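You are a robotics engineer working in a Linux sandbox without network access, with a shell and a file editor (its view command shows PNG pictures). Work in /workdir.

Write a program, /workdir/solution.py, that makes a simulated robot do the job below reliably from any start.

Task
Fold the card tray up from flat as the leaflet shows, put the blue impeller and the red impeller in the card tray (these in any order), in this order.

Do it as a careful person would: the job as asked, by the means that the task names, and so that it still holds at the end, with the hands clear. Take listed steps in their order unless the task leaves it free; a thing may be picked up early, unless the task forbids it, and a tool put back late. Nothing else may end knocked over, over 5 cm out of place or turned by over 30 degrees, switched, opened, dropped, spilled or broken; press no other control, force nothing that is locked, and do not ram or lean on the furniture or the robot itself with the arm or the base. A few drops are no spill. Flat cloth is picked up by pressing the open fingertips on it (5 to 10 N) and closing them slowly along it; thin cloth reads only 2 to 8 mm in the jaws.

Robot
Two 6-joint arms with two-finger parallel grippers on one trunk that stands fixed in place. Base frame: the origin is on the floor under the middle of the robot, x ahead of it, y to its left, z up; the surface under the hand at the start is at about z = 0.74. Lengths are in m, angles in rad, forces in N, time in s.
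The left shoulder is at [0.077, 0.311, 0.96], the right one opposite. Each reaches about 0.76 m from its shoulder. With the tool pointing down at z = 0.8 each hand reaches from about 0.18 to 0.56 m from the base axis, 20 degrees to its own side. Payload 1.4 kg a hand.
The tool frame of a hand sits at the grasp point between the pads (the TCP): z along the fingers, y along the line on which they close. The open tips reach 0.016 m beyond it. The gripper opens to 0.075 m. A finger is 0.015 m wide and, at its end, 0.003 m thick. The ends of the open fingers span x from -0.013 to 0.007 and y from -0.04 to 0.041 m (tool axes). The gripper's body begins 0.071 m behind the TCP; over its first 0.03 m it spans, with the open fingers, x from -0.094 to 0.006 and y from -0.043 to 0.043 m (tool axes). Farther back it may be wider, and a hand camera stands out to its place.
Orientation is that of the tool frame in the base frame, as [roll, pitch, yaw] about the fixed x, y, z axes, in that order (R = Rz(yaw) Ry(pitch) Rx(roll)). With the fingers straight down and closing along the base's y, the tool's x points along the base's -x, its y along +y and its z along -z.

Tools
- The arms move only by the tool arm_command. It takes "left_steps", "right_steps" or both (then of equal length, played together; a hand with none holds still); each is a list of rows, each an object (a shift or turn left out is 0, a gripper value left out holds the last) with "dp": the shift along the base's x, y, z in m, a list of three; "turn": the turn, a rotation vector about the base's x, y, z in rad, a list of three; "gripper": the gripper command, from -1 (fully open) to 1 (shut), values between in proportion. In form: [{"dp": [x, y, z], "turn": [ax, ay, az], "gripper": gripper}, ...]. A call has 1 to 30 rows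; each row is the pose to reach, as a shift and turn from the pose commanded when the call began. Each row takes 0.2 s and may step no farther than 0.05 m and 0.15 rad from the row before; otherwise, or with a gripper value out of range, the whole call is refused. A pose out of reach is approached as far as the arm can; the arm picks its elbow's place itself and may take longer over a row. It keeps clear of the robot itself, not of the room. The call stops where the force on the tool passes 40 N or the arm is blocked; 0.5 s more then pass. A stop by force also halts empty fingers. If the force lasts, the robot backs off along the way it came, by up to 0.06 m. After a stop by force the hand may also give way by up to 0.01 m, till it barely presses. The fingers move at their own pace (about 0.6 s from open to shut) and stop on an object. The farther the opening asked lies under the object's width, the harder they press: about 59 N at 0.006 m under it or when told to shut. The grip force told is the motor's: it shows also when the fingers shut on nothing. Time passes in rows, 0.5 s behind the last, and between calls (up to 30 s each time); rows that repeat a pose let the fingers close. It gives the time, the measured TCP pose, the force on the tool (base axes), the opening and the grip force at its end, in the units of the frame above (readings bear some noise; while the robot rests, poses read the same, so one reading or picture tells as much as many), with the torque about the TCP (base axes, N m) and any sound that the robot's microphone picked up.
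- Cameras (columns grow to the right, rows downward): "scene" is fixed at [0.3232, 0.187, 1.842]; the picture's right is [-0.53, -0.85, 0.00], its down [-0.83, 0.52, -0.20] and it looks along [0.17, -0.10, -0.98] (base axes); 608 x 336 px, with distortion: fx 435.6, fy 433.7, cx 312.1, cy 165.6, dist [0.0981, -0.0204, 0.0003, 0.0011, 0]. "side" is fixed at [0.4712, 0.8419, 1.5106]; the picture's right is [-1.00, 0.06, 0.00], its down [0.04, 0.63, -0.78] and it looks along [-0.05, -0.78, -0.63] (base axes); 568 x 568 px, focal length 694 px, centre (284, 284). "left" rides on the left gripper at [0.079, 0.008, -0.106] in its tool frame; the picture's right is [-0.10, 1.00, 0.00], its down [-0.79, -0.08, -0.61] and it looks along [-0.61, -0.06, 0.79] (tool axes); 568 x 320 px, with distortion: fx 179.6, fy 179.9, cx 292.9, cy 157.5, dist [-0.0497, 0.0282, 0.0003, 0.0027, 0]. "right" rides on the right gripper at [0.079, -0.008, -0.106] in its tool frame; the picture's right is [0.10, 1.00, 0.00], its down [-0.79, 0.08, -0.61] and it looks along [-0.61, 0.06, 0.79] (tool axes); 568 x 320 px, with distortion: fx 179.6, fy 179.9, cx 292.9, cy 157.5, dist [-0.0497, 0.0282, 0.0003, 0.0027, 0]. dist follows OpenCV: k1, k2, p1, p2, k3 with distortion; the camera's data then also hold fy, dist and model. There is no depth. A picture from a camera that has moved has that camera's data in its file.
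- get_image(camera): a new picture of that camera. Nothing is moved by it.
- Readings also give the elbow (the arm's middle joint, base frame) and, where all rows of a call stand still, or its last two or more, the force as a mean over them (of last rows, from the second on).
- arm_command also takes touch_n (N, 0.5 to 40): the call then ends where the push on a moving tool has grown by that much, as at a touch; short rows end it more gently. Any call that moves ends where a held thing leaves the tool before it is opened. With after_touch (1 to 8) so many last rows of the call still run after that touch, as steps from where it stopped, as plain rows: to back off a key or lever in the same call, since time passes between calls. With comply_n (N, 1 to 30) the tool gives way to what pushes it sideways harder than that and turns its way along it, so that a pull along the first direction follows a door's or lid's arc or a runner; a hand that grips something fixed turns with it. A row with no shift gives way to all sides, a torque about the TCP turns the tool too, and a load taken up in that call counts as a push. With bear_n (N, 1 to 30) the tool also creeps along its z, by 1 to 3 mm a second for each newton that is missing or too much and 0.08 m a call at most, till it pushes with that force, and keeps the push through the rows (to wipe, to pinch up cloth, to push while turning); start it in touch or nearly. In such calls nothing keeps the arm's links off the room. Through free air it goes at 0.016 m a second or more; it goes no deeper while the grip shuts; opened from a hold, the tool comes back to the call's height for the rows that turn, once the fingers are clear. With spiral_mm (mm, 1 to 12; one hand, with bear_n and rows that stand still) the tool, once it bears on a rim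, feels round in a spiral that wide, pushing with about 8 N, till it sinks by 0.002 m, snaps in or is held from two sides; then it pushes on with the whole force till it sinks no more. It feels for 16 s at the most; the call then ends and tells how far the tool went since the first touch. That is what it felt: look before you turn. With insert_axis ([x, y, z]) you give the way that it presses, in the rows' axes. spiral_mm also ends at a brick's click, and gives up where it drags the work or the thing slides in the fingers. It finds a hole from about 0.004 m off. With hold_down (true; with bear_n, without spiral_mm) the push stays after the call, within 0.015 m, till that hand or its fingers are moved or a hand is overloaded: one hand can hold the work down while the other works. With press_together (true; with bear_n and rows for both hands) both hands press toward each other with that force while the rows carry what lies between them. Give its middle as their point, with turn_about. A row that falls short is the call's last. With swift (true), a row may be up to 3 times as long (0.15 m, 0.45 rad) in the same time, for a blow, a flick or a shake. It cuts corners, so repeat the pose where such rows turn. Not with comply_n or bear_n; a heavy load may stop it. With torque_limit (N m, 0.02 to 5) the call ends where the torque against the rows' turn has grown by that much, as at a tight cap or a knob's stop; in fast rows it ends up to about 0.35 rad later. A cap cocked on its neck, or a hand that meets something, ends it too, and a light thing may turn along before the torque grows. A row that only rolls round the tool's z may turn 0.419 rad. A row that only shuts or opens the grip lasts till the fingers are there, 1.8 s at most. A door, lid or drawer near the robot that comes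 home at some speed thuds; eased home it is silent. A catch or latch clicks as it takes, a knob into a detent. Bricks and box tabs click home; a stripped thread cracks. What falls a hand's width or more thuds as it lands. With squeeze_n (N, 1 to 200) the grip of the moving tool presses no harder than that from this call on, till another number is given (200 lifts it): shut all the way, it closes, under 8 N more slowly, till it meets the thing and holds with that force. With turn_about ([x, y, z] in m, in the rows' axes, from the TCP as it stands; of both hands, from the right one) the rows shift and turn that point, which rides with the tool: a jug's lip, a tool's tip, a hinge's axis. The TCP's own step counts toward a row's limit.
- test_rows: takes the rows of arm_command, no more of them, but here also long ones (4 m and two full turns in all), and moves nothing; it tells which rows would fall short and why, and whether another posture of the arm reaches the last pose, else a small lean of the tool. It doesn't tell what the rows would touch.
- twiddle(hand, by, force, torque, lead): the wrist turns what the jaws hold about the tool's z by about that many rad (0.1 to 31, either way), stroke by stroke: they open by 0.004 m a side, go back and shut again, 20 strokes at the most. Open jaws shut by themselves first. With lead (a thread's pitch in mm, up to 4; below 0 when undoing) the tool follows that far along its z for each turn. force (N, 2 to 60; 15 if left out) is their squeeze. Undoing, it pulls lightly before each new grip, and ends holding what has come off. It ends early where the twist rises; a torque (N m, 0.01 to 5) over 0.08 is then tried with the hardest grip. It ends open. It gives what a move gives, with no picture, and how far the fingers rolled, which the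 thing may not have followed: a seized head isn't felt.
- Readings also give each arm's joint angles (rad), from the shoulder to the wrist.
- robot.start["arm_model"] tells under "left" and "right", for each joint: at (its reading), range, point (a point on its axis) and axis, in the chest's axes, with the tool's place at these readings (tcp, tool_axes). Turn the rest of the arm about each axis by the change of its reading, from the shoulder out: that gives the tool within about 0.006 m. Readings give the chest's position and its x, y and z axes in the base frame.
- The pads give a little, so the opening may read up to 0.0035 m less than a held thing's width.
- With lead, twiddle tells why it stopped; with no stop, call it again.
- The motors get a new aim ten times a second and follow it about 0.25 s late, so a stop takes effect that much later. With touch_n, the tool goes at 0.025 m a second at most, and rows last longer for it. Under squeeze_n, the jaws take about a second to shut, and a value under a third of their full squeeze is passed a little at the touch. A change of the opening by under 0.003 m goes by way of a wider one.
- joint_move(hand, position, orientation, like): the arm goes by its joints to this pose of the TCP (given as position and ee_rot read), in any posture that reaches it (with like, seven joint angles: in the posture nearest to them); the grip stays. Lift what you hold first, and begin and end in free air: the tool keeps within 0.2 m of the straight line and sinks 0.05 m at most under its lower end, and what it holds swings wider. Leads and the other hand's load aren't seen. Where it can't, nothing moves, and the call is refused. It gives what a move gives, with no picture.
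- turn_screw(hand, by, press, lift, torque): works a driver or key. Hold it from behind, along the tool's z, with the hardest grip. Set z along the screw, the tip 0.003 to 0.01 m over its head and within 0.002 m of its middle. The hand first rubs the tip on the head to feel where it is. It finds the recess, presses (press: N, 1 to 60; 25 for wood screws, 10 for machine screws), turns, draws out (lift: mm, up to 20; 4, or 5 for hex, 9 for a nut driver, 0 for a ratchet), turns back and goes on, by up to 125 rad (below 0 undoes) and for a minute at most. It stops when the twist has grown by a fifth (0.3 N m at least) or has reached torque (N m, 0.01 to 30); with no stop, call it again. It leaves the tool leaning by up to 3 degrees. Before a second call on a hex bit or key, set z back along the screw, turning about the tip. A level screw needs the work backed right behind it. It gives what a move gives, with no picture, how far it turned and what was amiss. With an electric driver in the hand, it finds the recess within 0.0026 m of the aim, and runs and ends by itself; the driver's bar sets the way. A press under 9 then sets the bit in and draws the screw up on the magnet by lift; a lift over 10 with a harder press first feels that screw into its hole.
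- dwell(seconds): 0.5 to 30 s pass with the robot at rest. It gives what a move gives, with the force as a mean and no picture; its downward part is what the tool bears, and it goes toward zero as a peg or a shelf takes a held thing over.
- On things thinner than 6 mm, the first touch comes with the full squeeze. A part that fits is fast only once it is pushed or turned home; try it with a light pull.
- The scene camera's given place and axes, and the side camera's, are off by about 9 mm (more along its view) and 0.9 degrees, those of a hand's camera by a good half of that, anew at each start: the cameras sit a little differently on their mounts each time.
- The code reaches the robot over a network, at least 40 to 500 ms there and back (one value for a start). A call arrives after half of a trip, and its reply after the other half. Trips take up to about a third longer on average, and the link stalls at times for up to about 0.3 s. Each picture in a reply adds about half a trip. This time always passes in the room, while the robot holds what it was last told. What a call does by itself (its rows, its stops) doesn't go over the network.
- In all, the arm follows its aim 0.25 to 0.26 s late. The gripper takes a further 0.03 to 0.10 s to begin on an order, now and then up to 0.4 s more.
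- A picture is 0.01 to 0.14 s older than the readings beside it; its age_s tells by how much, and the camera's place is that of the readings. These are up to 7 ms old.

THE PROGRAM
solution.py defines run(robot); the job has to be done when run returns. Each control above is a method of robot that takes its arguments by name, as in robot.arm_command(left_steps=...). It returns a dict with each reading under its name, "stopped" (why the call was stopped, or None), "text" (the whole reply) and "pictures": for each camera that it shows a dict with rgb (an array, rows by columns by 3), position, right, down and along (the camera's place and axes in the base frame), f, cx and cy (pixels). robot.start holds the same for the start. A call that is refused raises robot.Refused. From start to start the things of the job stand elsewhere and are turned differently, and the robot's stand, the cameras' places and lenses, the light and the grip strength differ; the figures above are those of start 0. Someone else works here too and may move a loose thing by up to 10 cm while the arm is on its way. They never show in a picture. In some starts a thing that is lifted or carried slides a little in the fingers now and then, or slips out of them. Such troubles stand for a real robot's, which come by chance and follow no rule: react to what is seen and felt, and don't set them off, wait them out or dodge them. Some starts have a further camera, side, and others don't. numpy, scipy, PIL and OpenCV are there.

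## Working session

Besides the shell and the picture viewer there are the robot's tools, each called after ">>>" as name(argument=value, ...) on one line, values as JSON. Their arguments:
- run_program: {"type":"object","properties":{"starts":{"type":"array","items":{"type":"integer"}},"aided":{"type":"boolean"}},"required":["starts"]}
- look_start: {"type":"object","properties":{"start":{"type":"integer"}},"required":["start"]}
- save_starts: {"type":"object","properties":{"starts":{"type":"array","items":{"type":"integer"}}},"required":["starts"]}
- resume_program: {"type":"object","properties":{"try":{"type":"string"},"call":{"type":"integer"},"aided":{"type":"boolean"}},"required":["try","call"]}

Start 0 reads:
clock: 0.0
left_position: [0.257, 0.4657, 1.0181]
left_ee_rot: [3.129, -0.002, -3.137]
left_ft_force: [0.4, -0.5, 0.4]
left_wrist_torque: [0.0, -0.03, 0.02]
left_finger_gap: 0.0749
left_finger_force: 0.0
left_joint angles: [-0.597, 0.08, 0.0, 1.59, 1.464, 1.583, -0.592]
left_elbow: [0.0939, 0.323, 1.2229]
right_position: [0.2579, -0.086, 0.9951]
right_ee_rot: [3.133, 0.0, -3.136]
right_ft_force: [0.2, 0.1, -0.5]
right_wrist_torque: [0.0, 0.02, 0.01]
right_finger_gap: 0.0749
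right_finger_force: 0.0
right_joint angles: [0.723, 0.192, 0.0, 1.555, 1.389, 1.564, 0.716]
right_elbow: [0.113, -0.254, 1.2188]
chest position: [0.0001, 0.0, 0.9599]
chest axes: [[1.0, -0.0002, 0.0], [0.0002, 1.0, 0.0], [0.0, 0.0, 1.0]]
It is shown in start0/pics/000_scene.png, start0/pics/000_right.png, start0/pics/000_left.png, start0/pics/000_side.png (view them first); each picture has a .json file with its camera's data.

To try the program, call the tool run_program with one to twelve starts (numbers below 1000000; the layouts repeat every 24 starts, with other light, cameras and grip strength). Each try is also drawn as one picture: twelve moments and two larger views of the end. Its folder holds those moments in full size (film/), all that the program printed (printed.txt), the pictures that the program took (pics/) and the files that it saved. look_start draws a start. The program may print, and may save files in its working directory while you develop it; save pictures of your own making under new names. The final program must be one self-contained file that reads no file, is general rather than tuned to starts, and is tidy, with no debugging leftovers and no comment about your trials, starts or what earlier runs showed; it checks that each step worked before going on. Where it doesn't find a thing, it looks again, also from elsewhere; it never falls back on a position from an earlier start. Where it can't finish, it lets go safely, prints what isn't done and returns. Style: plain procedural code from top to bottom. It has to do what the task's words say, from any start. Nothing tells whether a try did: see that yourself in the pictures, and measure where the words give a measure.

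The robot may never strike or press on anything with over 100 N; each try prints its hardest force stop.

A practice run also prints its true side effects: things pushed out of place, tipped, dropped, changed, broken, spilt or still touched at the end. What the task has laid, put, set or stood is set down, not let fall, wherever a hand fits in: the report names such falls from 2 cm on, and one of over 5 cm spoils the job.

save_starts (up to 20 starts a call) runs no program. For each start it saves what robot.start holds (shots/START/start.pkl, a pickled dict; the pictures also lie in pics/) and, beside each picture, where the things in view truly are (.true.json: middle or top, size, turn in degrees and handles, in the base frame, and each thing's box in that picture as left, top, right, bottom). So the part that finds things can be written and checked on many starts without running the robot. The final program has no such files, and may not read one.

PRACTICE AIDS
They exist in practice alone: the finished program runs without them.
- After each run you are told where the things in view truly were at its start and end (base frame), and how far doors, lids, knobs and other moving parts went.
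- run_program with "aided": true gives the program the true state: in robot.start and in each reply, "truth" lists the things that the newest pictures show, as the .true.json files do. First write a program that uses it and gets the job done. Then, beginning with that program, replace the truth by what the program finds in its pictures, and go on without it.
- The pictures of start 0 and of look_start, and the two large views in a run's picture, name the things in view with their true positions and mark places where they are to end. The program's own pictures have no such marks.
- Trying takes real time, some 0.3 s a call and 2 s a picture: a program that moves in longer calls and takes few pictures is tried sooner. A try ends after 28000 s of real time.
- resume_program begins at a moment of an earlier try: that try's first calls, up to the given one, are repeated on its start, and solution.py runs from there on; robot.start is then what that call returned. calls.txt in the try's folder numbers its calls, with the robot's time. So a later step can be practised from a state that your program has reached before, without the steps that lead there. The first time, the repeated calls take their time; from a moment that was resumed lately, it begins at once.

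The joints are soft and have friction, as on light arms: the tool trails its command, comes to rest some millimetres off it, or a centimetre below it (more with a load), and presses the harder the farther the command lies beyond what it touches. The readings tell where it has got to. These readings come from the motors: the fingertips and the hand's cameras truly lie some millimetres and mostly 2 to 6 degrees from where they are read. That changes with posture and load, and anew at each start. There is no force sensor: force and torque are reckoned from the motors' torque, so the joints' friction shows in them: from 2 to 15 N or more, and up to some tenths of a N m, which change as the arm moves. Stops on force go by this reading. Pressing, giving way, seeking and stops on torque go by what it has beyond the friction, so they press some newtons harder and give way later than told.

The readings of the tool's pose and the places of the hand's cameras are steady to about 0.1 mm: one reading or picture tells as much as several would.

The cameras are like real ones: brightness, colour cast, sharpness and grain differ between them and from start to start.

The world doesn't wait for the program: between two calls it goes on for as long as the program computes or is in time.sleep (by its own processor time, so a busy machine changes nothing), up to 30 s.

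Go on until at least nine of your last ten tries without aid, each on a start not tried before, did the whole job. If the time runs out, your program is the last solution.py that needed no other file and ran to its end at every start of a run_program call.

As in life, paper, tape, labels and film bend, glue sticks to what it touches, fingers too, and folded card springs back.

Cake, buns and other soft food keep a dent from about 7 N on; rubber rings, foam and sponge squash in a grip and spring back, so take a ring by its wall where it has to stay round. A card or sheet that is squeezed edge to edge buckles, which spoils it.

```bash
cd /workdir; ls -laR . | head -60; cat start0/pics/*.json; nproc; free -g; python3 -V; pip list 2>/dev/null
```

```text
.:
total 16
drwxr-xr-x  4 agent agent 4096 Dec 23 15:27 .
drwxr-xr-x 22 root  root  4096 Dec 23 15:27 ..
drwxr-xr-x  2 agent agent 4096 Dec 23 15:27 pics
drwxr-xr-x  3 agent agent 4096 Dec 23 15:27 start0

./pics:
total 8
drwxr-xr-x 2 agent agent 4096 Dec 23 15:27 .
drwxr-xr-x 4 agent agent 4096 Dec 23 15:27 ..

./start0:
total 12
drwxr-xr-x 3 agent agent 4096 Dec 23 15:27 .
drwxr-xr-x 4 agent agent 4096 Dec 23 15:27 ..
drwxr-xr-x 2 agent agent 4096 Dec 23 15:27 pics

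./start0/pics:
total 1392
drwxr-xr-x 2 agent agent   4096 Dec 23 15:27 .
drwxr-xr-x 3 agent agent   4096 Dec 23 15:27 ..
-rw-r--r-- 1 agent agent    275 Jan  1  1970 000_left.json
-rw-r--r-- 1 agent agent 291167 Jan  1  1970 000_left.png
-rw-r--r-- 1 agent agent    277 Jan  1  1970 000_right.json
-rw-r--r-- 1 agent agent 309992 Jan  1  1970 000_right.png
-rw-r--r-- 1 agent agent    272 Jan  1  1970 000_scene.json
-rw-r--r-- 1 agent agent 290021 Jan  1  1970 000_scene.png
-rw-r--r-- 1 agent agent    198 Jan  1  1970 000_side.json
-rw-r--r-- 1 agent agent 501247 Jan  1  1970 000_side.png
{"position": [0.1775, 0.4718, 1.1242], "right": [0.0939, 0.9955, 0.012], "down": [0.7889, -0.0818, 0.6091], "along": [0.6073, -0.0477, -0.793], "f": 179.6, "cx": 292.9, "cy": 157.5, "fy": 179.9, "dist": [-0.0497, 0.0282, 0.0003, 0.0027, 0], "model": "radial", "age_s": 0.034}{"position": [0.1796, -0.0957, 1.1005], "right": [-0.1027, 0.9947, 0.0088], "down": [0.7874, 0.0759, 0.6117], "along": [0.6078, 0.0697, -0.7911], "f": 179.6, "cx": 292.9, "cy": 157.5, "fy": 179.9, "dist": [-0.0497, 0.0282, 0.0003, 0.0027, 0], "model": "radial", "age_s": 0.018}{"position": [0.3232, 0.187, 1.842], "right": [-0.5334, -0.8459, 0.0], "down": [-0.8293, 0.523, -0.1969], "along": [0.1666, -0.105, -0.9804], "f": 435.6, "cx": 312.1, "cy": 165.6, "fy": 433.7, "dist": [0.0981, -0.0204, 0.0003, 0.0011, 0], "model": "radial", "age_s": 0.09}{"position": [0.4712, 0.8419, 1.5106], "right": [-0.9982, 0.0599, 0.0], "down": [0.0377, 0.6289, -0.7765], "along": [-0.0465, -0.7751, -0.6301], "f": 694.3, "cx": 284.0, "cy": 284.0, "age_s": 0.056}2
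               total        used        free      shared  buff/cache   available
Mem:               3           0           3           0           0           3
Swap:              0           0           0
Python 3.13.15
```

View /workdir/start0/pics/000_scene.png

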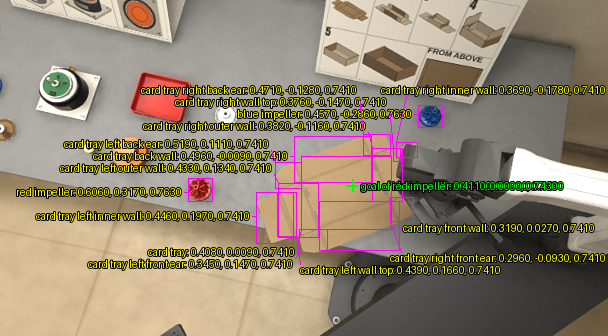

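View /workdir/start0/pics/000_side.png

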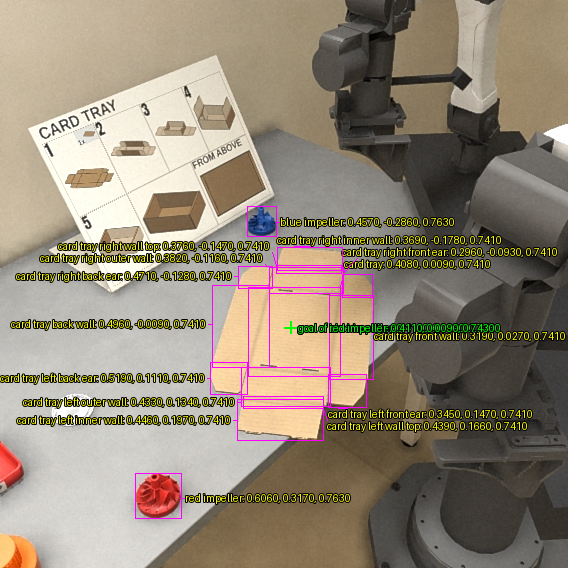

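View /workdir/start0/pics/000_left.png

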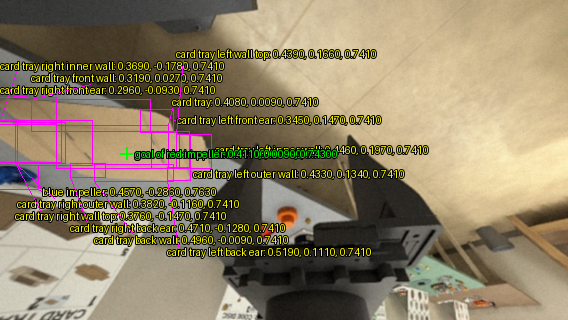

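View /workdir/start0/pics/000_right.png

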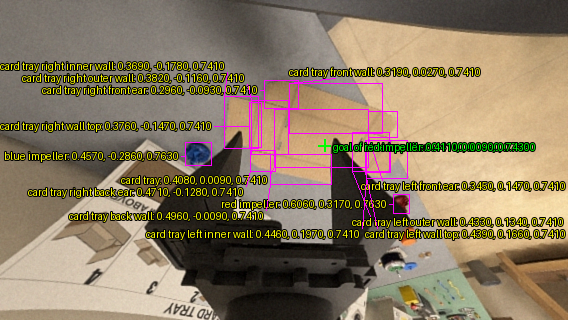

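>>> save_starts(starts=[0,1,2,3,4,5,6,7,8,9,10,11])

```text
shots/0: start.pkl, pics/000_scene.true.json, pics/000_right.true.json, pics/000_left.true.json, pics/000_side.true.json
shots/1: start.pkl, pics/000_scene.true.json, pics/000_right.true.json, pics/000_left.true.json, pics/000_side.true.json
shots/2: start.pkl, pics/000_scene.true.json, pics/000_right.true.json, pics/000_left.true.json, pics/000_side.true.json
shots/3: start.pkl, pics/000_scene.true.json, pics/000_right.true.json, pics/000_left.true.json, pics/000_side.true.json
shots/4: start.pkl, pics/000_scene.true.json, pics/000_right.true.json, pics/000_left.true.json, pics/000_side.true.json
shots/5: start.pkl, pics/000_scene.true.json, pics/000_right.true.json, pics/000_left.true.json, pics/000_side.true.json
shots/6: start.pkl, pics/000_scene.true.json, pics/000_right.true.json, pics/000_left.true.json, pics/000_side.true.json
shots/7: start.pkl, pics/000_scene.true.json, pics/000_right.true.json, pics/000_left.true.json, pics/000_side.true.json
shots/8: start.pkl, pics/000_scene.true.json, pics/000_right.true.json, pics/000_left.true.json, pics/000_side.true.json
shots/9: start.pkl, pics/000_scene.true.json, pics/000_right.true.json, pics/000_left.true.json, pics/000_side.true.json
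shots/10: start.pkl, pics/000_scene.true.json, pics/000_right.true.json, pics/000_left.true.json, pics/000_side.true.json
shots/11: start.pkl, pics/000_scene.true.json, pics/000_right.true.json, pics/000_left.true.json, pics/000_side.true.json
```

>>> save_starts(starts=[12,13,14,15,16,17,18,19,20,21,22,23])

```text
shots/12: start.pkl, pics/000_scene.true.json, pics/000_right.true.json, pics/000_left.true.json, pics/000_side.true.json
shots/13: start.pkl, pics/000_scene.true.json, pics/000_right.true.json, pics/000_left.true.json, pics/000_side.true.json
shots/14: start.pkl, pics/000_scene.true.json, pics/000_right.true.json, pics/000_left.true.json, pics/000_side.true.json
shots/15: start.pkl, pics/000_scene.true.json, pics/000_right.true.json, pics/000_left.true.json, pics/000_side.true.json
shots/16: start.pkl, pics/000_scene.true.json, pics/000_right.true.json, pics/000_left.true.json, pics/000_side.true.json
shots/17: start.pkl, pics/000_scene.true.json, pics/000_right.true.json, pics/000_left.true.json, pics/000_side.true.json
shots/18: start.pkl, pics/000_scene.true.json, pics/000_right.true.json, pics/000_left.true.json, pics/000_side.true.json
shots/19: start.pkl, pics/000_scene.true.json, pics/000_right.true.json, pics/000_left.true.json, pics/000_side.true.json
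shots/20: start.pkl, pics/000_scene.true.json, pics/000_right.true.json, pics/000_left.true.json, pics/000_side.true.json
shots/21: start.pkl, pics/000_scene.true.json, pics/000_right.true.json, pics/000_left.true.json, pics/000_side.true.json
shots/22: start.pkl, pics/000_scene.true.json, pics/000_right.true.json, pics/000_left.true.json, pics/000_side.true.json
shots/23: start.pkl, pics/000_scene.true.json, pics/000_right.true.json, pics/000_left.true.json, pics/000_side.true.json
```

```bash
cd /workdir; ls shots/0/pics; cat shots/0/pics/000_scene.true.json; python3 -c "
import pickle
s=pickle.load(open('shots/0/start.pkl','rb'))
for k,v in s.items():
    if k=='pictures':
        for c,p in v.items(): print(c,{a:(b if a!='rgb' else b.shape) for a,b in p.items()})
    else: print(k,repr(v))
"
```

```text
000_left.json
000_left.png
000_left.true.json
000_right.json
000_right.png
000_right.true.json
000_scene.json
000_scene.png
000_scene.true.json
000_side.json
000_side.png
000_side.true.json
{"time_s": 0.0, "things": [{"name": "card tray", "centre": [0.408, 0.009, 0.741], "size": [0.196, 0.123, 0.003], "yaw": -102.0, "tilt": 0, "foot_top_z": [0.74, 0.743], "box": [301, 156, 391, 229]}, {"name": "blue impeller", "centre": [0.457, -0.286, 0.763], "size": [0.056, 0.056, 0.047], "yaw": -54.0, "tilt": 0, "foot_top_z": [0.74, 0.787], "box": [418, 105, 442, 127]}, {"name": "card tray inside", "top": [0.411, 0.009, 0.743], "size": [0.152, 0.096], "yaw": -102.0}, {"name": "red impeller", "centre": [0.606, 0.317, 0.763], "size": [0.056, 0.056, 0.047], "yaw": 163.0, "tilt": 0, "foot_top_z": [0.74, 0.787], "box": [188, 178, 212, 201]}, {"name": "card tray right front ear", "centre": [0.296, -0.093, 0.741], "handles": [[0.295, -0.115, 0.741]], "moves": "turns", "axis": [-0.98, 0.2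, 0.0], "pivot": [0.299, -0.065, 0.741], "now": 0.0, "shut_open": [90.0, 0.0], "box": [390, 197, 413, 221]}, {"name": "card tray front wall", "centre": [0.319, 0.027, 0.741], "moves": "turns", "axis": [0.2, 0.98, 0.0], "pivot": [0.347, 0.022, 0.741], "now": 0.0, "shut_open": [90.0, 0.0], "box": [319, 201, 399, 250]}, {"name": "card tray right outer wall", "centre": [0.382, -0.116, 0.741], "moves": "turns", "axis": [-0.98, 0.2, 0.0], "pivot": [0.388, -0.087, 0.741], "now": 0.0, "shut_open": [90.0, 0.0], "box": [372, 148, 402, 201]}, {"name": "card tray right wall top", "centre": [0.376, -0.147, 0.741], "moves": "turns", "axis": [-0.98, 0.2, 0.0], "pivot": [0.376, -0.144, 0.741], "now": 0.0, "shut_open": [90.0, 0.0], "box": [393, 148, 400, 161]}, {"name": "card tray right inner wall", "centre": [0.369, -0.178, 0.741], "handles": [[0.365, -0.199, 0.741]], "moves": "turns", "axis": [-0.98, 0.2, 0.0], "pivot": [0.375, -0.15, 0.741], "now": 0.0, "shut_open": [90.0, 0.0], "box": [396, 142, 417, 157]}, {"name": "card tray right back ear", "centre": [0.471, -0.128, 0.741], "handles": [[0.462, -0.149, 0.741]], "moves": "turns", "axis": [-0.98, 0.2, 0.0], "pivot": [0.478, -0.102, 0.741], "now": 0.0, "shut_open": [90.0, 0.0], "box": [363, 134, 390, 155]}, {"name": "card tray left front ear", "centre": [0.345, 0.147, 0.741], "handles": [[0.353, 0.168, 0.741]], "moves": "turns", "axis": [0.98, -0.2, 0.0], "pivot": [0.337, 0.121, 0.741], "now": 0.0, "shut_open": [90.0, 0.0], "box": [299, 229, 327, 253]}, {"name": "card tray back wall", "centre": [0.496, -0.009, 0.741], "moves": "turns", "axis": [-0.2, -0.98, 0.0], "pivot": [0.468, -0.003, 0.741], "now": 0.0, "shut_open": [90.0, 0.0], "box": [294, 136, 371, 182]}, {"name": "card tray left outer wall", "centre": [0.433, 0.134, 0.741], "moves":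 "turns", "axis": [0.98, -0.2, 0.0], "pivot": [0.427, 0.106, 0.741], "now": 0.0, "shut_open": [90.0, 0.0], "box": [278, 183, 318, 237]}, {"name": "card tray left wall top", "centre": [0.439, 0.166, 0.741], "moves": "turns", "axis": [0.98, -0.2, 0.0], "pivot": [0.439, 0.163, 0.741], "now": 0.0, "shut_open": [90.0, 0.0], "box": [277, 192, 296, 236]}, {"name": "card tray left back ear", "centre": [0.519, 0.111, 0.741], "handles": [[0.52, 0.134, 0.741]], "moves": "turns", "axis": [0.98, -0.2, 0.0], "pivot": [0.516, 0.084, 0.741], "now": 0.0, "shut_open": [90.0, 0.0], "box": [275, 162, 301, 188]}, {"name": "card tray left inner wall", "centre": [0.446, 0.197, 0.741], "handles": [[0.45, 0.217, 0.741]], "moves": "turns", "axis": [0.98, -0.2, 0.0], "pivot": [0.44, 0.169, 0.741], "now": 0.0, "shut_open": [90.0, 0.0], "box": [256, 192, 293, 243]}]}stopped None
text 'clock: 0.0\nleft_position: [0.257, 0.4657, 1.0181]\nleft_ee_rot: [3.129, -0.002, -3.137]\nleft_ft_force: [0.4, -0.5, 0.4]\nleft_wrist_torque: [0.0, -0.03, 0.02]\nleft_finger_gap: 0.0749\nleft_finger_force: 0.0\nleft_joint angles: [-0.597, 0.08, 0.0, 1.59, 1.464, 1.583, -0.592]\nleft_elbow: [0.0939, 0.323, 1.2229]\nright_position: [0.2579, -0.086, 0.9951]\nright_ee_rot: [3.133, 0.0, -3.136]\nright_ft_force: [0.2, 0.1, -0.5]\nright_wrist_torque: [0.0, 0.02, 0.01]\nright_finger_gap: 0.0749\nright_finger_force: 0.0\nright_joint angles: [0.723, 0.192, 0.0, 1.555, 1.389, 1.564, 0.716]\nright_elbow: [0.113, -0.254, 1.2188]\nchest position: [0.0001, 0.0, 0.9599]\nchest axes: [[1.0, -0.0002, 0.0], [0.0002, 1.0, 0.0], [0.0, 0.0, 1.0]]'
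clock 0.0
left_position [0.257, 0.4657, 1.0181]
left_ee_rot [3.129, -0.002, -3.137]
left_ft_force [0.4, -0.5, 0.4]
left_wrist_torque [0.0, -0.03, 0.02]
left_finger_gap 0.0749
left_finger_force 0.0
left_joint angles [-0.597, 0.08, 0.0, 1.59, 1.464, 1.583, -0.592]
left_elbow [0.0939, 0.323, 1.2229]
right_position [0.2579, -0.086, 0.9951]
right_ee_rot [3.133, 0.0, -3.136]
right_ft_force [0.2, 0.1, -0.5]
right_wrist_torque [0.0, 0.02, 0.01]
right_finger_gap 0.0749
right_finger_force 0.0
right_joint angles [0.723, 0.192, 0.0, 1.555, 1.389, 1.564, 0.716]
right_elbow [0.113, -0.254, 1.2188]
chest position [0.0001, 0.0, 0.9599]
chest axes [[1.0, -0.0002, 0.0], [0.0002, 1.0, 0.0], [0.0, 0.0, 1.0]]
scene {'position': array([0.3232, 0.187 , 1.842 ]), 'right': array([-0.5334, -0.8459,  0.    ]), 'down': array([-0.8293,  0.523 , -0.1969]), 'along': array([ 0.1666, -0.105 , -0.9804]), 'f': 435.6, 'cx': 312.1, 'cy': 165.6, 'fy': 433.7, 'dist': array([ 0.0981, -0.0204,  0.0003,  0.0011,  0.    ]), 'model': 'radial', 'age_s': 0.09, 'rgb': (336, 608, 3)}
right {'position': array([ 0.1796, -0.0957,  1.1005]), 'right': array([-0.1027,  0.9947,  0.0088]), 'down': array([0.7874, 0.0759, 0.6117]), 'along': array([ 0.6078,  0.0697, -0.7911]), 'f': 179.6, 'cx': 292.9, 'cy': 157.5, 'fy': 179.9, 'dist': array([-0.0497,  0.0282,  0.0003,  0.0027,  0.    ]), 'model': 'radial', 'age_s': 0.018, 'rgb': (320, 568, 3)}
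left {'position': array([0.1775, 0.4718, 1.1242]), 'right': array([0.0939, 0.9955, 0.012 ]), 'down': array([ 0.7889, -0.0818,  0.6091]), 'along': array([ 0.6073, -0.0477, -0.793 ]), 'f': 179.6, 'cx': 292.9, 'cy': 157.5, 'fy': 179.9, 'dist': array([-0.0497,  0.0282,  0.0003,  0.0027,  0.    ]), 'model': 'radial', 'age_s': 0.034, 'rgb': (320, 568, 3)}
side {'position': array([0.4712, 0.8419, 1.5106]), 'right': array([-0.9982,  0.0599,  0.    ]), 'down': array([ 0.0377,  0.6289, -0.7765]), 'along': array([-0.0465, -0.7751, -0.6301]), 'f': 694.3, 'cx': 284.0, 'cy': 284.0, 'age_s': 0.056, 'rgb': (568, 568, 3)}
arm_model {'left': {'at': [-0.5969, 0.08116, 0.0, 1.58999, 1.46451, 1.58232, -0.59184], 'range': [[-2.58309, 3.01942], [-1.53589, 2.05949], [0.0, 0.0], [0.03491, 3.05433], [-1.53589, 1.53589], [0.03491, 3.10669], [-2.05949, 2.05949]], 'point': [[0.06, 0.3, -0.0409], [0.0766, 0.3112, 0.0], [0.0766, 0.3112, 0.0], [0.0942, 0.3232, 0.2631], [0.3008, 0.4636, 0.2983], [0.3339, 0.4861, 0.2245], [0.3011, 0.4643, 0.189]], 'axis': [[0.0, 0.0, -1.0], [-0.562, 0.8271, 0.0], [0.0, 0.0, 0.0], [-0.562, 0.8271, 0.0], [-0.562, 0.8271, 0.0], [0.8271, 0.562, 0.0059], [0.0015, -0.0128, 0.9999]], 'slides': [False, False, False, False, False, False, False], 'tcp': [0.2569, 0.4658, 0.0581], 'tool_axes': [[-1.0, -0.005, 0.0015], [-0.0049, 0.9999, 0.0128], [-0.0015, 0.0128, -0.9999]]}, 'right': {'at': [0.72204, 0.19164, 0.0, 1.55544, 1.38876, 1.56399, 0.71576], 'range': [[-2.58309, 3.01942], [-1.53589, 2.05949], [0.0, 0.0], [0.03491, 3.05433], [-1.53589, 1.53589], [0.03491, 3.10669], [-2.05949, 2.05949]], 'point': [[0.06, -0.3, -0.0409], [0.075, -0.2868, 0.0], [0.075, -0.2868, 0.0], [0.1127, -0.2535, 0.2592], [0.3016, -0.0872, 0.2753], [0.3316, -0.0608, 0.2015], [0.302, -0.0866, 0.166]], 'axis':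 [[0.0, 0.0, 1.0], [-0.6609, 0.7505, 0.0], [0.0, 0.0, 0.0], [-0.6609, 0.7505, 0.0], [-0.6609, 0.7505, 0.0], [-0.7505, -0.6609, -0.0058], [-0.0002, 0.0089, -1.0]], 'slides': [False, False, False, False, False, False, False], 'tcp': [0.2579, -0.0857, 0.035], 'tool_axes': [[-1.0, -0.0062, 0.0001], [-0.0062, 0.9999, 0.0089], [-0.0002, 0.0089, -1.0]]}}
```

```bash
cd /workdir; mkdir -p v; cat > mont.py <<'E'
import sys,cv2,numpy as np
def mont(files,out,cols,scale=1.0):
    ims=[cv2.imread(f) if isinstance(f,str) else f for f in files]
    ims=[cv2.resize(i,None,fx=scale,fy=scale,interpolation=cv2.INTER_CUBIC if scale>1 else cv2.INTER_AREA) for i in ims]
    h=max(i.shape[0] for i in ims);w=max(i.shape[1] for i in ims)
    rows=(len(ims)+cols-1)//cols
    M=np.zeros((rows*h,cols*w,3),np.uint8)
    for k,i in enumerate(ims):
        M[k//cols*h:k//cols*h+i.shape[0],k%cols*w:k%cols*w+i.shape[1]]=i
    cv2.imwrite(out,M)
if __name__=='__main__':
    mont(sys.argv[4:],sys.argv[1],int(sys.argv[2]),float(sys.argv[3]))
E
python3 mont.py v/a.png 3 1 $(for i in $(seq 0 11); do echo shots/$i/pics/000_scene.png; done)
python3 mont.py v/b.png 3 1 $(for i in $(seq 12 23); do echo shots/$i/pics/000_scene.png; done)
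python3 -c "
import cv2
i=cv2.imread('shots/0/pics/000_side.png')
cv2.imwrite('v/c.png',cv2.resize(i[40:460,20:420],None,fx=3,fy=3,interpolation=cv2.INTER_CUBIC))
"
python3 - <<'E'
import json,pickle,numpy as np
for s in range(24):
    t=json.load(open(f'shots/{s}/pics/000_scene.true.json'))['things']
    d={x['name']:x for x in t}
    st=pickle.load(open(f'shots/{s}/start.pkl','rb'))
    c=d['card tray']
    print(s,c['centre'],c['size'],c['yaw'],[ (n,d[n]['centre'],d[n]['size']) for n in d if 'card' not in n], st['left_position'],st['right_position'],st['chest position'],list(st['pictures']))
E
```

```text
0 [0.408, 0.009, 0.741] [0.196, 0.123, 0.003] -102.0 [('blue impeller', [0.457, -0.286, 0.763], [0.056, 0.056, 0.047]), ('red impeller', [0.606, 0.317, 0.763], [0.056, 0.056, 0.047])] [0.257, 0.4657, 1.0181] [0.2579, -0.086, 0.9951] [0.0001, 0.0, 0.9599] ['scene', 'right', 'left', 'side']
1 [0.511, 0.163, 0.741] [0.196, 0.123, 0.003] -76.0 [('blue impeller', [0.79, -0.288, 0.763], [0.056, 0.056, 0.047]), ('red impeller', [0.337, 0.317, 0.763], [0.056, 0.056, 0.047]), ('new disc', [0.51, 0.44, 0.748], [0.06, 0.06, 0.016])] [0.3552, 0.2401, 0.9533] [0.2688, -0.0506, 0.9526] [0.0001, 0.0002, 0.9601] ['scene', 'right', 'left', 'side']
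2 [0.47, 0.018, 0.741] [0.196, 0.123, 0.003] -141.0 [('blue impeller', [0.4, -0.407, 0.763], [0.056, 0.056, 0.047]), ('red impeller', [0.617, 0.165, 0.766], [0.056, 0.056, 0.047])] [0.3444, 0.5027, 0.9516] [0.2809, -0.1801, 1.0059] [0.0001, 0.0, 0.9599] ['scene', 'right', 'left', 'side']
3 [0.434, -0.007, 0.741] [0.196, 0.123, 0.003] 45.0 [('blue impeller', [0.337, -0.393, 0.763], [0.056, 0.056, 0.047]), ('red impeller', [0.66, 0.321, 0.763], [0.056, 0.056, 0.047]), ('leaflet', [0.646, -0.318, 0.873], [0.42, 0.193, 0.265])] [0.2685, 0.4556, 1.0131] [0.2959, -0.1538, 0.9858] [0.0, -0.0002, 0.9602] ['scene', 'right', 'left', 'side']
4 [0.446, -0.001, 0.741] [0.196, 0.123, 0.003] -103.0 [('blue impeller', [0.395, -0.302, 0.763], [0.056, 0.056, 0.047]), ('red impeller', [0.335, 0.263, 0.763], [0.056, 0.056, 0.047]), ('new disc', [0.46, 0.39, 0.748], [0.06, 0.06, 0.016])] [0.2533, 0.1062, 1.01] [0.2595, -0.469, 0.9523] [-0.0001, -0.0001, 0.9599] ['scene', 'right', 'left', 'side']
5 [0.419, -0.032, 0.741] [0.196, 0.123, 0.003] 30.0 [('blue impeller', [0.515, -0.348, 0.763], [0.056, 0.056, 0.047]), ('red impeller', [0.659, 0.3, 0.763], [0.056, 0.056, 0.047])] [0.2709, 0.4507, 0.9827] [0.2526, -0.471, 1.0139] [-0.0001, 0.0001, 0.96] ['scene', 'right', 'left', 'side']
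6 [0.503, 0.127, 0.741] [0.196, 0.123, 0.003] -57.0 [('blue impeller', [0.586, -0.259, 0.763], [0.056, 0.056, 0.047]), ('red impeller', [0.377, 0.34, 0.763], [0.056, 0.056, 0.047])] [0.2846, 0.1739, 1.01] [0.2882, -0.4217, 0.9916] [0.0, -0.0, 0.96] ['scene', 'right', 'left', 'side']
7 [0.369, -0.153, 0.741] [0.196, 0.123, 0.003] -134.0 [('blue impeller', [0.44, -0.363, 0.763], [0.056, 0.056, 0.047]), ('red impeller', [0.73, 0.29, 0.763], [0.056, 0.056, 0.047])] [0.2965, 0.4146, 0.9527] [0.345, -0.2407, 0.999] [0.0001, -0.0, 0.9602] ['scene', 'right', 'left', 'side']
8 [0.421, -0.155, 0.741] [0.196, 0.123, 0.003] 23.0 [('blue impeller', [0.351, -0.408, 0.763], [0.056, 0.056, 0.047]), ('red impeller', [0.594, 0.25, 0.763], [0.056, 0.056, 0.047])] [0.2979, 0.4012, 0.9503] [0.2899, -0.2666, 0.9524] [-0.0, 0.0001, 0.9601] ['scene', 'right', 'left', 'side']
9 [0.488, -0.079, 0.741] [0.196, 0.123, 0.003] 38.0 [('blue impeller', [0.358, -0.311, 0.763], [0.056, 0.056, 0.047]), ('red impeller', [0.478, 0.1, 0.763], [0.056, 0.056, 0.047])] [0.2899, 0.4202, 0.9516] [0.2279, -0.4972, 1.0112] [0.0, 0.0002, 0.9601] ['scene', 'right', 'left', 'side']
10 [0.389, 0.047, 0.741] [0.196, 0.123, 0.003] 87.0 [('blue impeller', [0.616, -0.308, 0.763], [0.056, 0.056, 0.047]), ('red impeller', [0.279, 0.24, 0.763], [0.056, 0.056, 0.047])] [0.3037, 0.1294, 0.9526] [0.2672, -0.4535, 1.0012] [-0.0, -0.0, 0.9601] ['scene', 'right', 'left', 'side']
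11 [0.446, 0.008, 0.741] [0.196, 0.123, 0.003] 23.0 [('blue impeller', [0.381, -0.26, 0.763], [0.056, 0.056, 0.047]), ('red impeller', [0.599, 0.264, 0.763], [0.056, 0.056, 0.047])] [0.3237, 0.5264, 0.9527] [0.2644, -0.4605, 0.9924] [0.0, -0.0001, 0.96] ['scene', 'right', 'left', 'side']
12 [0.477, -0.06, 0.741] [0.196, 0.123, 0.003] -78.0 [('blue impeller', [0.53, -0.318, 0.763], [0.056, 0.056, 0.047]), ('red impeller', [0.344, 0.274, 0.763], [0.056, 0.056, 0.047]), ('new disc', [0.51, 0.34, 0.748], [0.06, 0.06, 0.016])] [0.3265, 0.0785, 0.9541] [0.3053, -0.5499, 0.9546] [0.0002, -0.0001, 0.9601] ['scene', 'right', 'left', 'side']
13 [0.445, -0.006, 0.741] [0.196, 0.123, 0.003] -123.0 [('blue impeller', [0.297, -0.379, 0.763], [0.056, 0.056, 0.047]), ('red impeller', [0.601, 0.207, 0.763], [0.056, 0.056, 0.047]), ('leaflet', [0.647, -0.239, 0.873], [0.42, 0.193, 0.265])] [0.2767, 0.4454, 0.9964] [0.3075, -0.1288, 0.9828] [0.0, -0.0002, 0.9602] ['scene', 'right', 'left', 'side']
14 [0.482, 0.01, 0.741] [0.196, 0.123, 0.003] -131.0 [('blue impeller', [0.483, -0.455, 0.763], [0.056, 0.056, 0.047]), ('red impeller', [0.744, 0.315, 0.763], [0.056, 0.056, 0.047])] [0.3361, 0.5118, 0.9538] [0.3163, -0.5338, 0.9539] [0.0001, -0.0002, 0.96] ['scene', 'right', 'left', 'side']
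15 [0.442, -0.092, 0.741] [0.196, 0.123, 0.003] -93.0 [('blue impeller', [0.607, -0.235, 0.763], [0.056, 0.056, 0.047]), ('red impeller', [0.328, 0.302, 0.763], [0.056, 0.056, 0.047])] [0.263, 0.0724, 0.9816] [0.2844, -0.176, 1.0266] [0.0001, 0.0001, 0.9602] ['scene', 'right', 'left', 'side']
16 [0.452, 0.013, 0.741] [0.196, 0.123, 0.003] 90.0 [('blue impeller', [0.731, -0.324, 0.763], [0.056, 0.056, 0.047]), ('red impeller', [0.301, 0.288, 0.763], [0.056, 0.056, 0.047]), ('new disc', [0.46, 0.39, 0.748], [0.06, 0.06, 0.016])] [0.2939, 0.1583, 0.9986] [0.2634, -0.4605, 1.017] [0.0001, -0.0001, 0.96] ['scene', 'right', 'left', 'side']
17 [0.395, -0.074, 0.741] [0.196, 0.123, 0.003] -111.0 [('blue impeller', [0.283, -0.308, 0.763], [0.056, 0.056, 0.047]), ('red impeller', [0.581, 0.302, 0.763], [0.056, 0.056, 0.047]), ('leaflet', [0.673, -0.277, 0.873], [0.42, 0.193, 0.265])] [0.3501, 0.4925, 0.9537] [0.3345, -0.2082, 0.9532] [0.0002, -0.0001, 0.96] ['scene', 'right', 'left', 'side']
18 [0.465, -0.081, 0.741] [0.196, 0.123, 0.003] -101.0 [('blue impeller', [0.463, -0.419, 0.763], [0.056, 0.056, 0.047]), ('red impeller', [0.602, 0.221, 0.763], [0.056, 0.056, 0.047])] [0.2884, 0.4241, 0.9516] [0.2339, -0.4975, 1.0148] [0.0001, 0.0, 0.9602] ['scene', 'right', 'left', 'side']
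19 [0.402, -0.048, 0.741] [0.196, 0.123, 0.003] 16.0 [('blue impeller', [0.248, -0.28, 0.763], [0.056, 0.056, 0.047]), ('red impeller', [0.642, 0.224, 0.763], [0.056, 0.056, 0.047]), ('leaflet', [0.683, -0.223, 0.873], [0.42, 0.193, 0.265])] [0.2795, 0.4443, 0.993] [0.2895, -0.1657, 0.9882] [-0.0001, 0.0001, 0.9602] ['scene', 'right', 'left', 'side']
20 [0.482, 0.004, 0.741] [0.196, 0.123, 0.003] 34.0 [('blue impeller', [0.47, -0.383, 0.763], [0.056, 0.056, 0.047]), ('red impeller', [0.654, 0.272, 0.763], [0.056, 0.056, 0.047]), ('leaflet', [0.728, -0.141, 0.873], [0.42, 0.193, 0.265])] [0.2676, 0.4525, 1.0086] [0.3721, -0.2085, 0.9532] [-0.0, 0.0001, 0.9599] ['scene', 'right', 'left', 'side']
21 [0.496, 0.022, 0.741] [0.196, 0.123, 0.003] -147.0 [('blue impeller', [0.317, -0.255, 0.763], [0.056, 0.056, 0.047]), ('red impeller', [0.621, 0.252, 0.763], [0.056, 0.056, 0.047]), ('leaflet', [0.704, -0.213, 0.873], [0.42, 0.193, 0.265])] [0.3223, 0.5318, 0.9538] [0.3155, -0.1001, 0.9522] [-0.0001, -0.0, 0.9601] ['scene', 'right', 'left', 'side']
22 [0.47, -0.105, 0.741] [0.196, 0.123, 0.003] 24.0 [('blue impeller', [0.432, -0.331, 0.763], [0.056, 0.056, 0.047]), ('red impeller', [0.638, 0.167, 0.763], [0.056, 0.056, 0.047])] [0.2891, 0.4209, 0.952] [0.2247, -0.4924, 1.0136] [-0.0, -0.0001, 0.9601] ['scene', 'right', 'left', 'side']
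23 [0.466, 0.061, 0.741] [0.196, 0.123, 0.003] -166.0 [('blue impeller', [0.566, -0.395, 0.763], [0.056, 0.056, 0.047]), ('red impeller', [0.68, 0.333, 0.763], [0.056, 0.056, 0.047])] [0.3159, 0.5333, 0.9542] [0.2717, -0.4555, 0.992] [-0.0, 0.0001, 0.96] ['scene', 'right', 'left', 'side']
```

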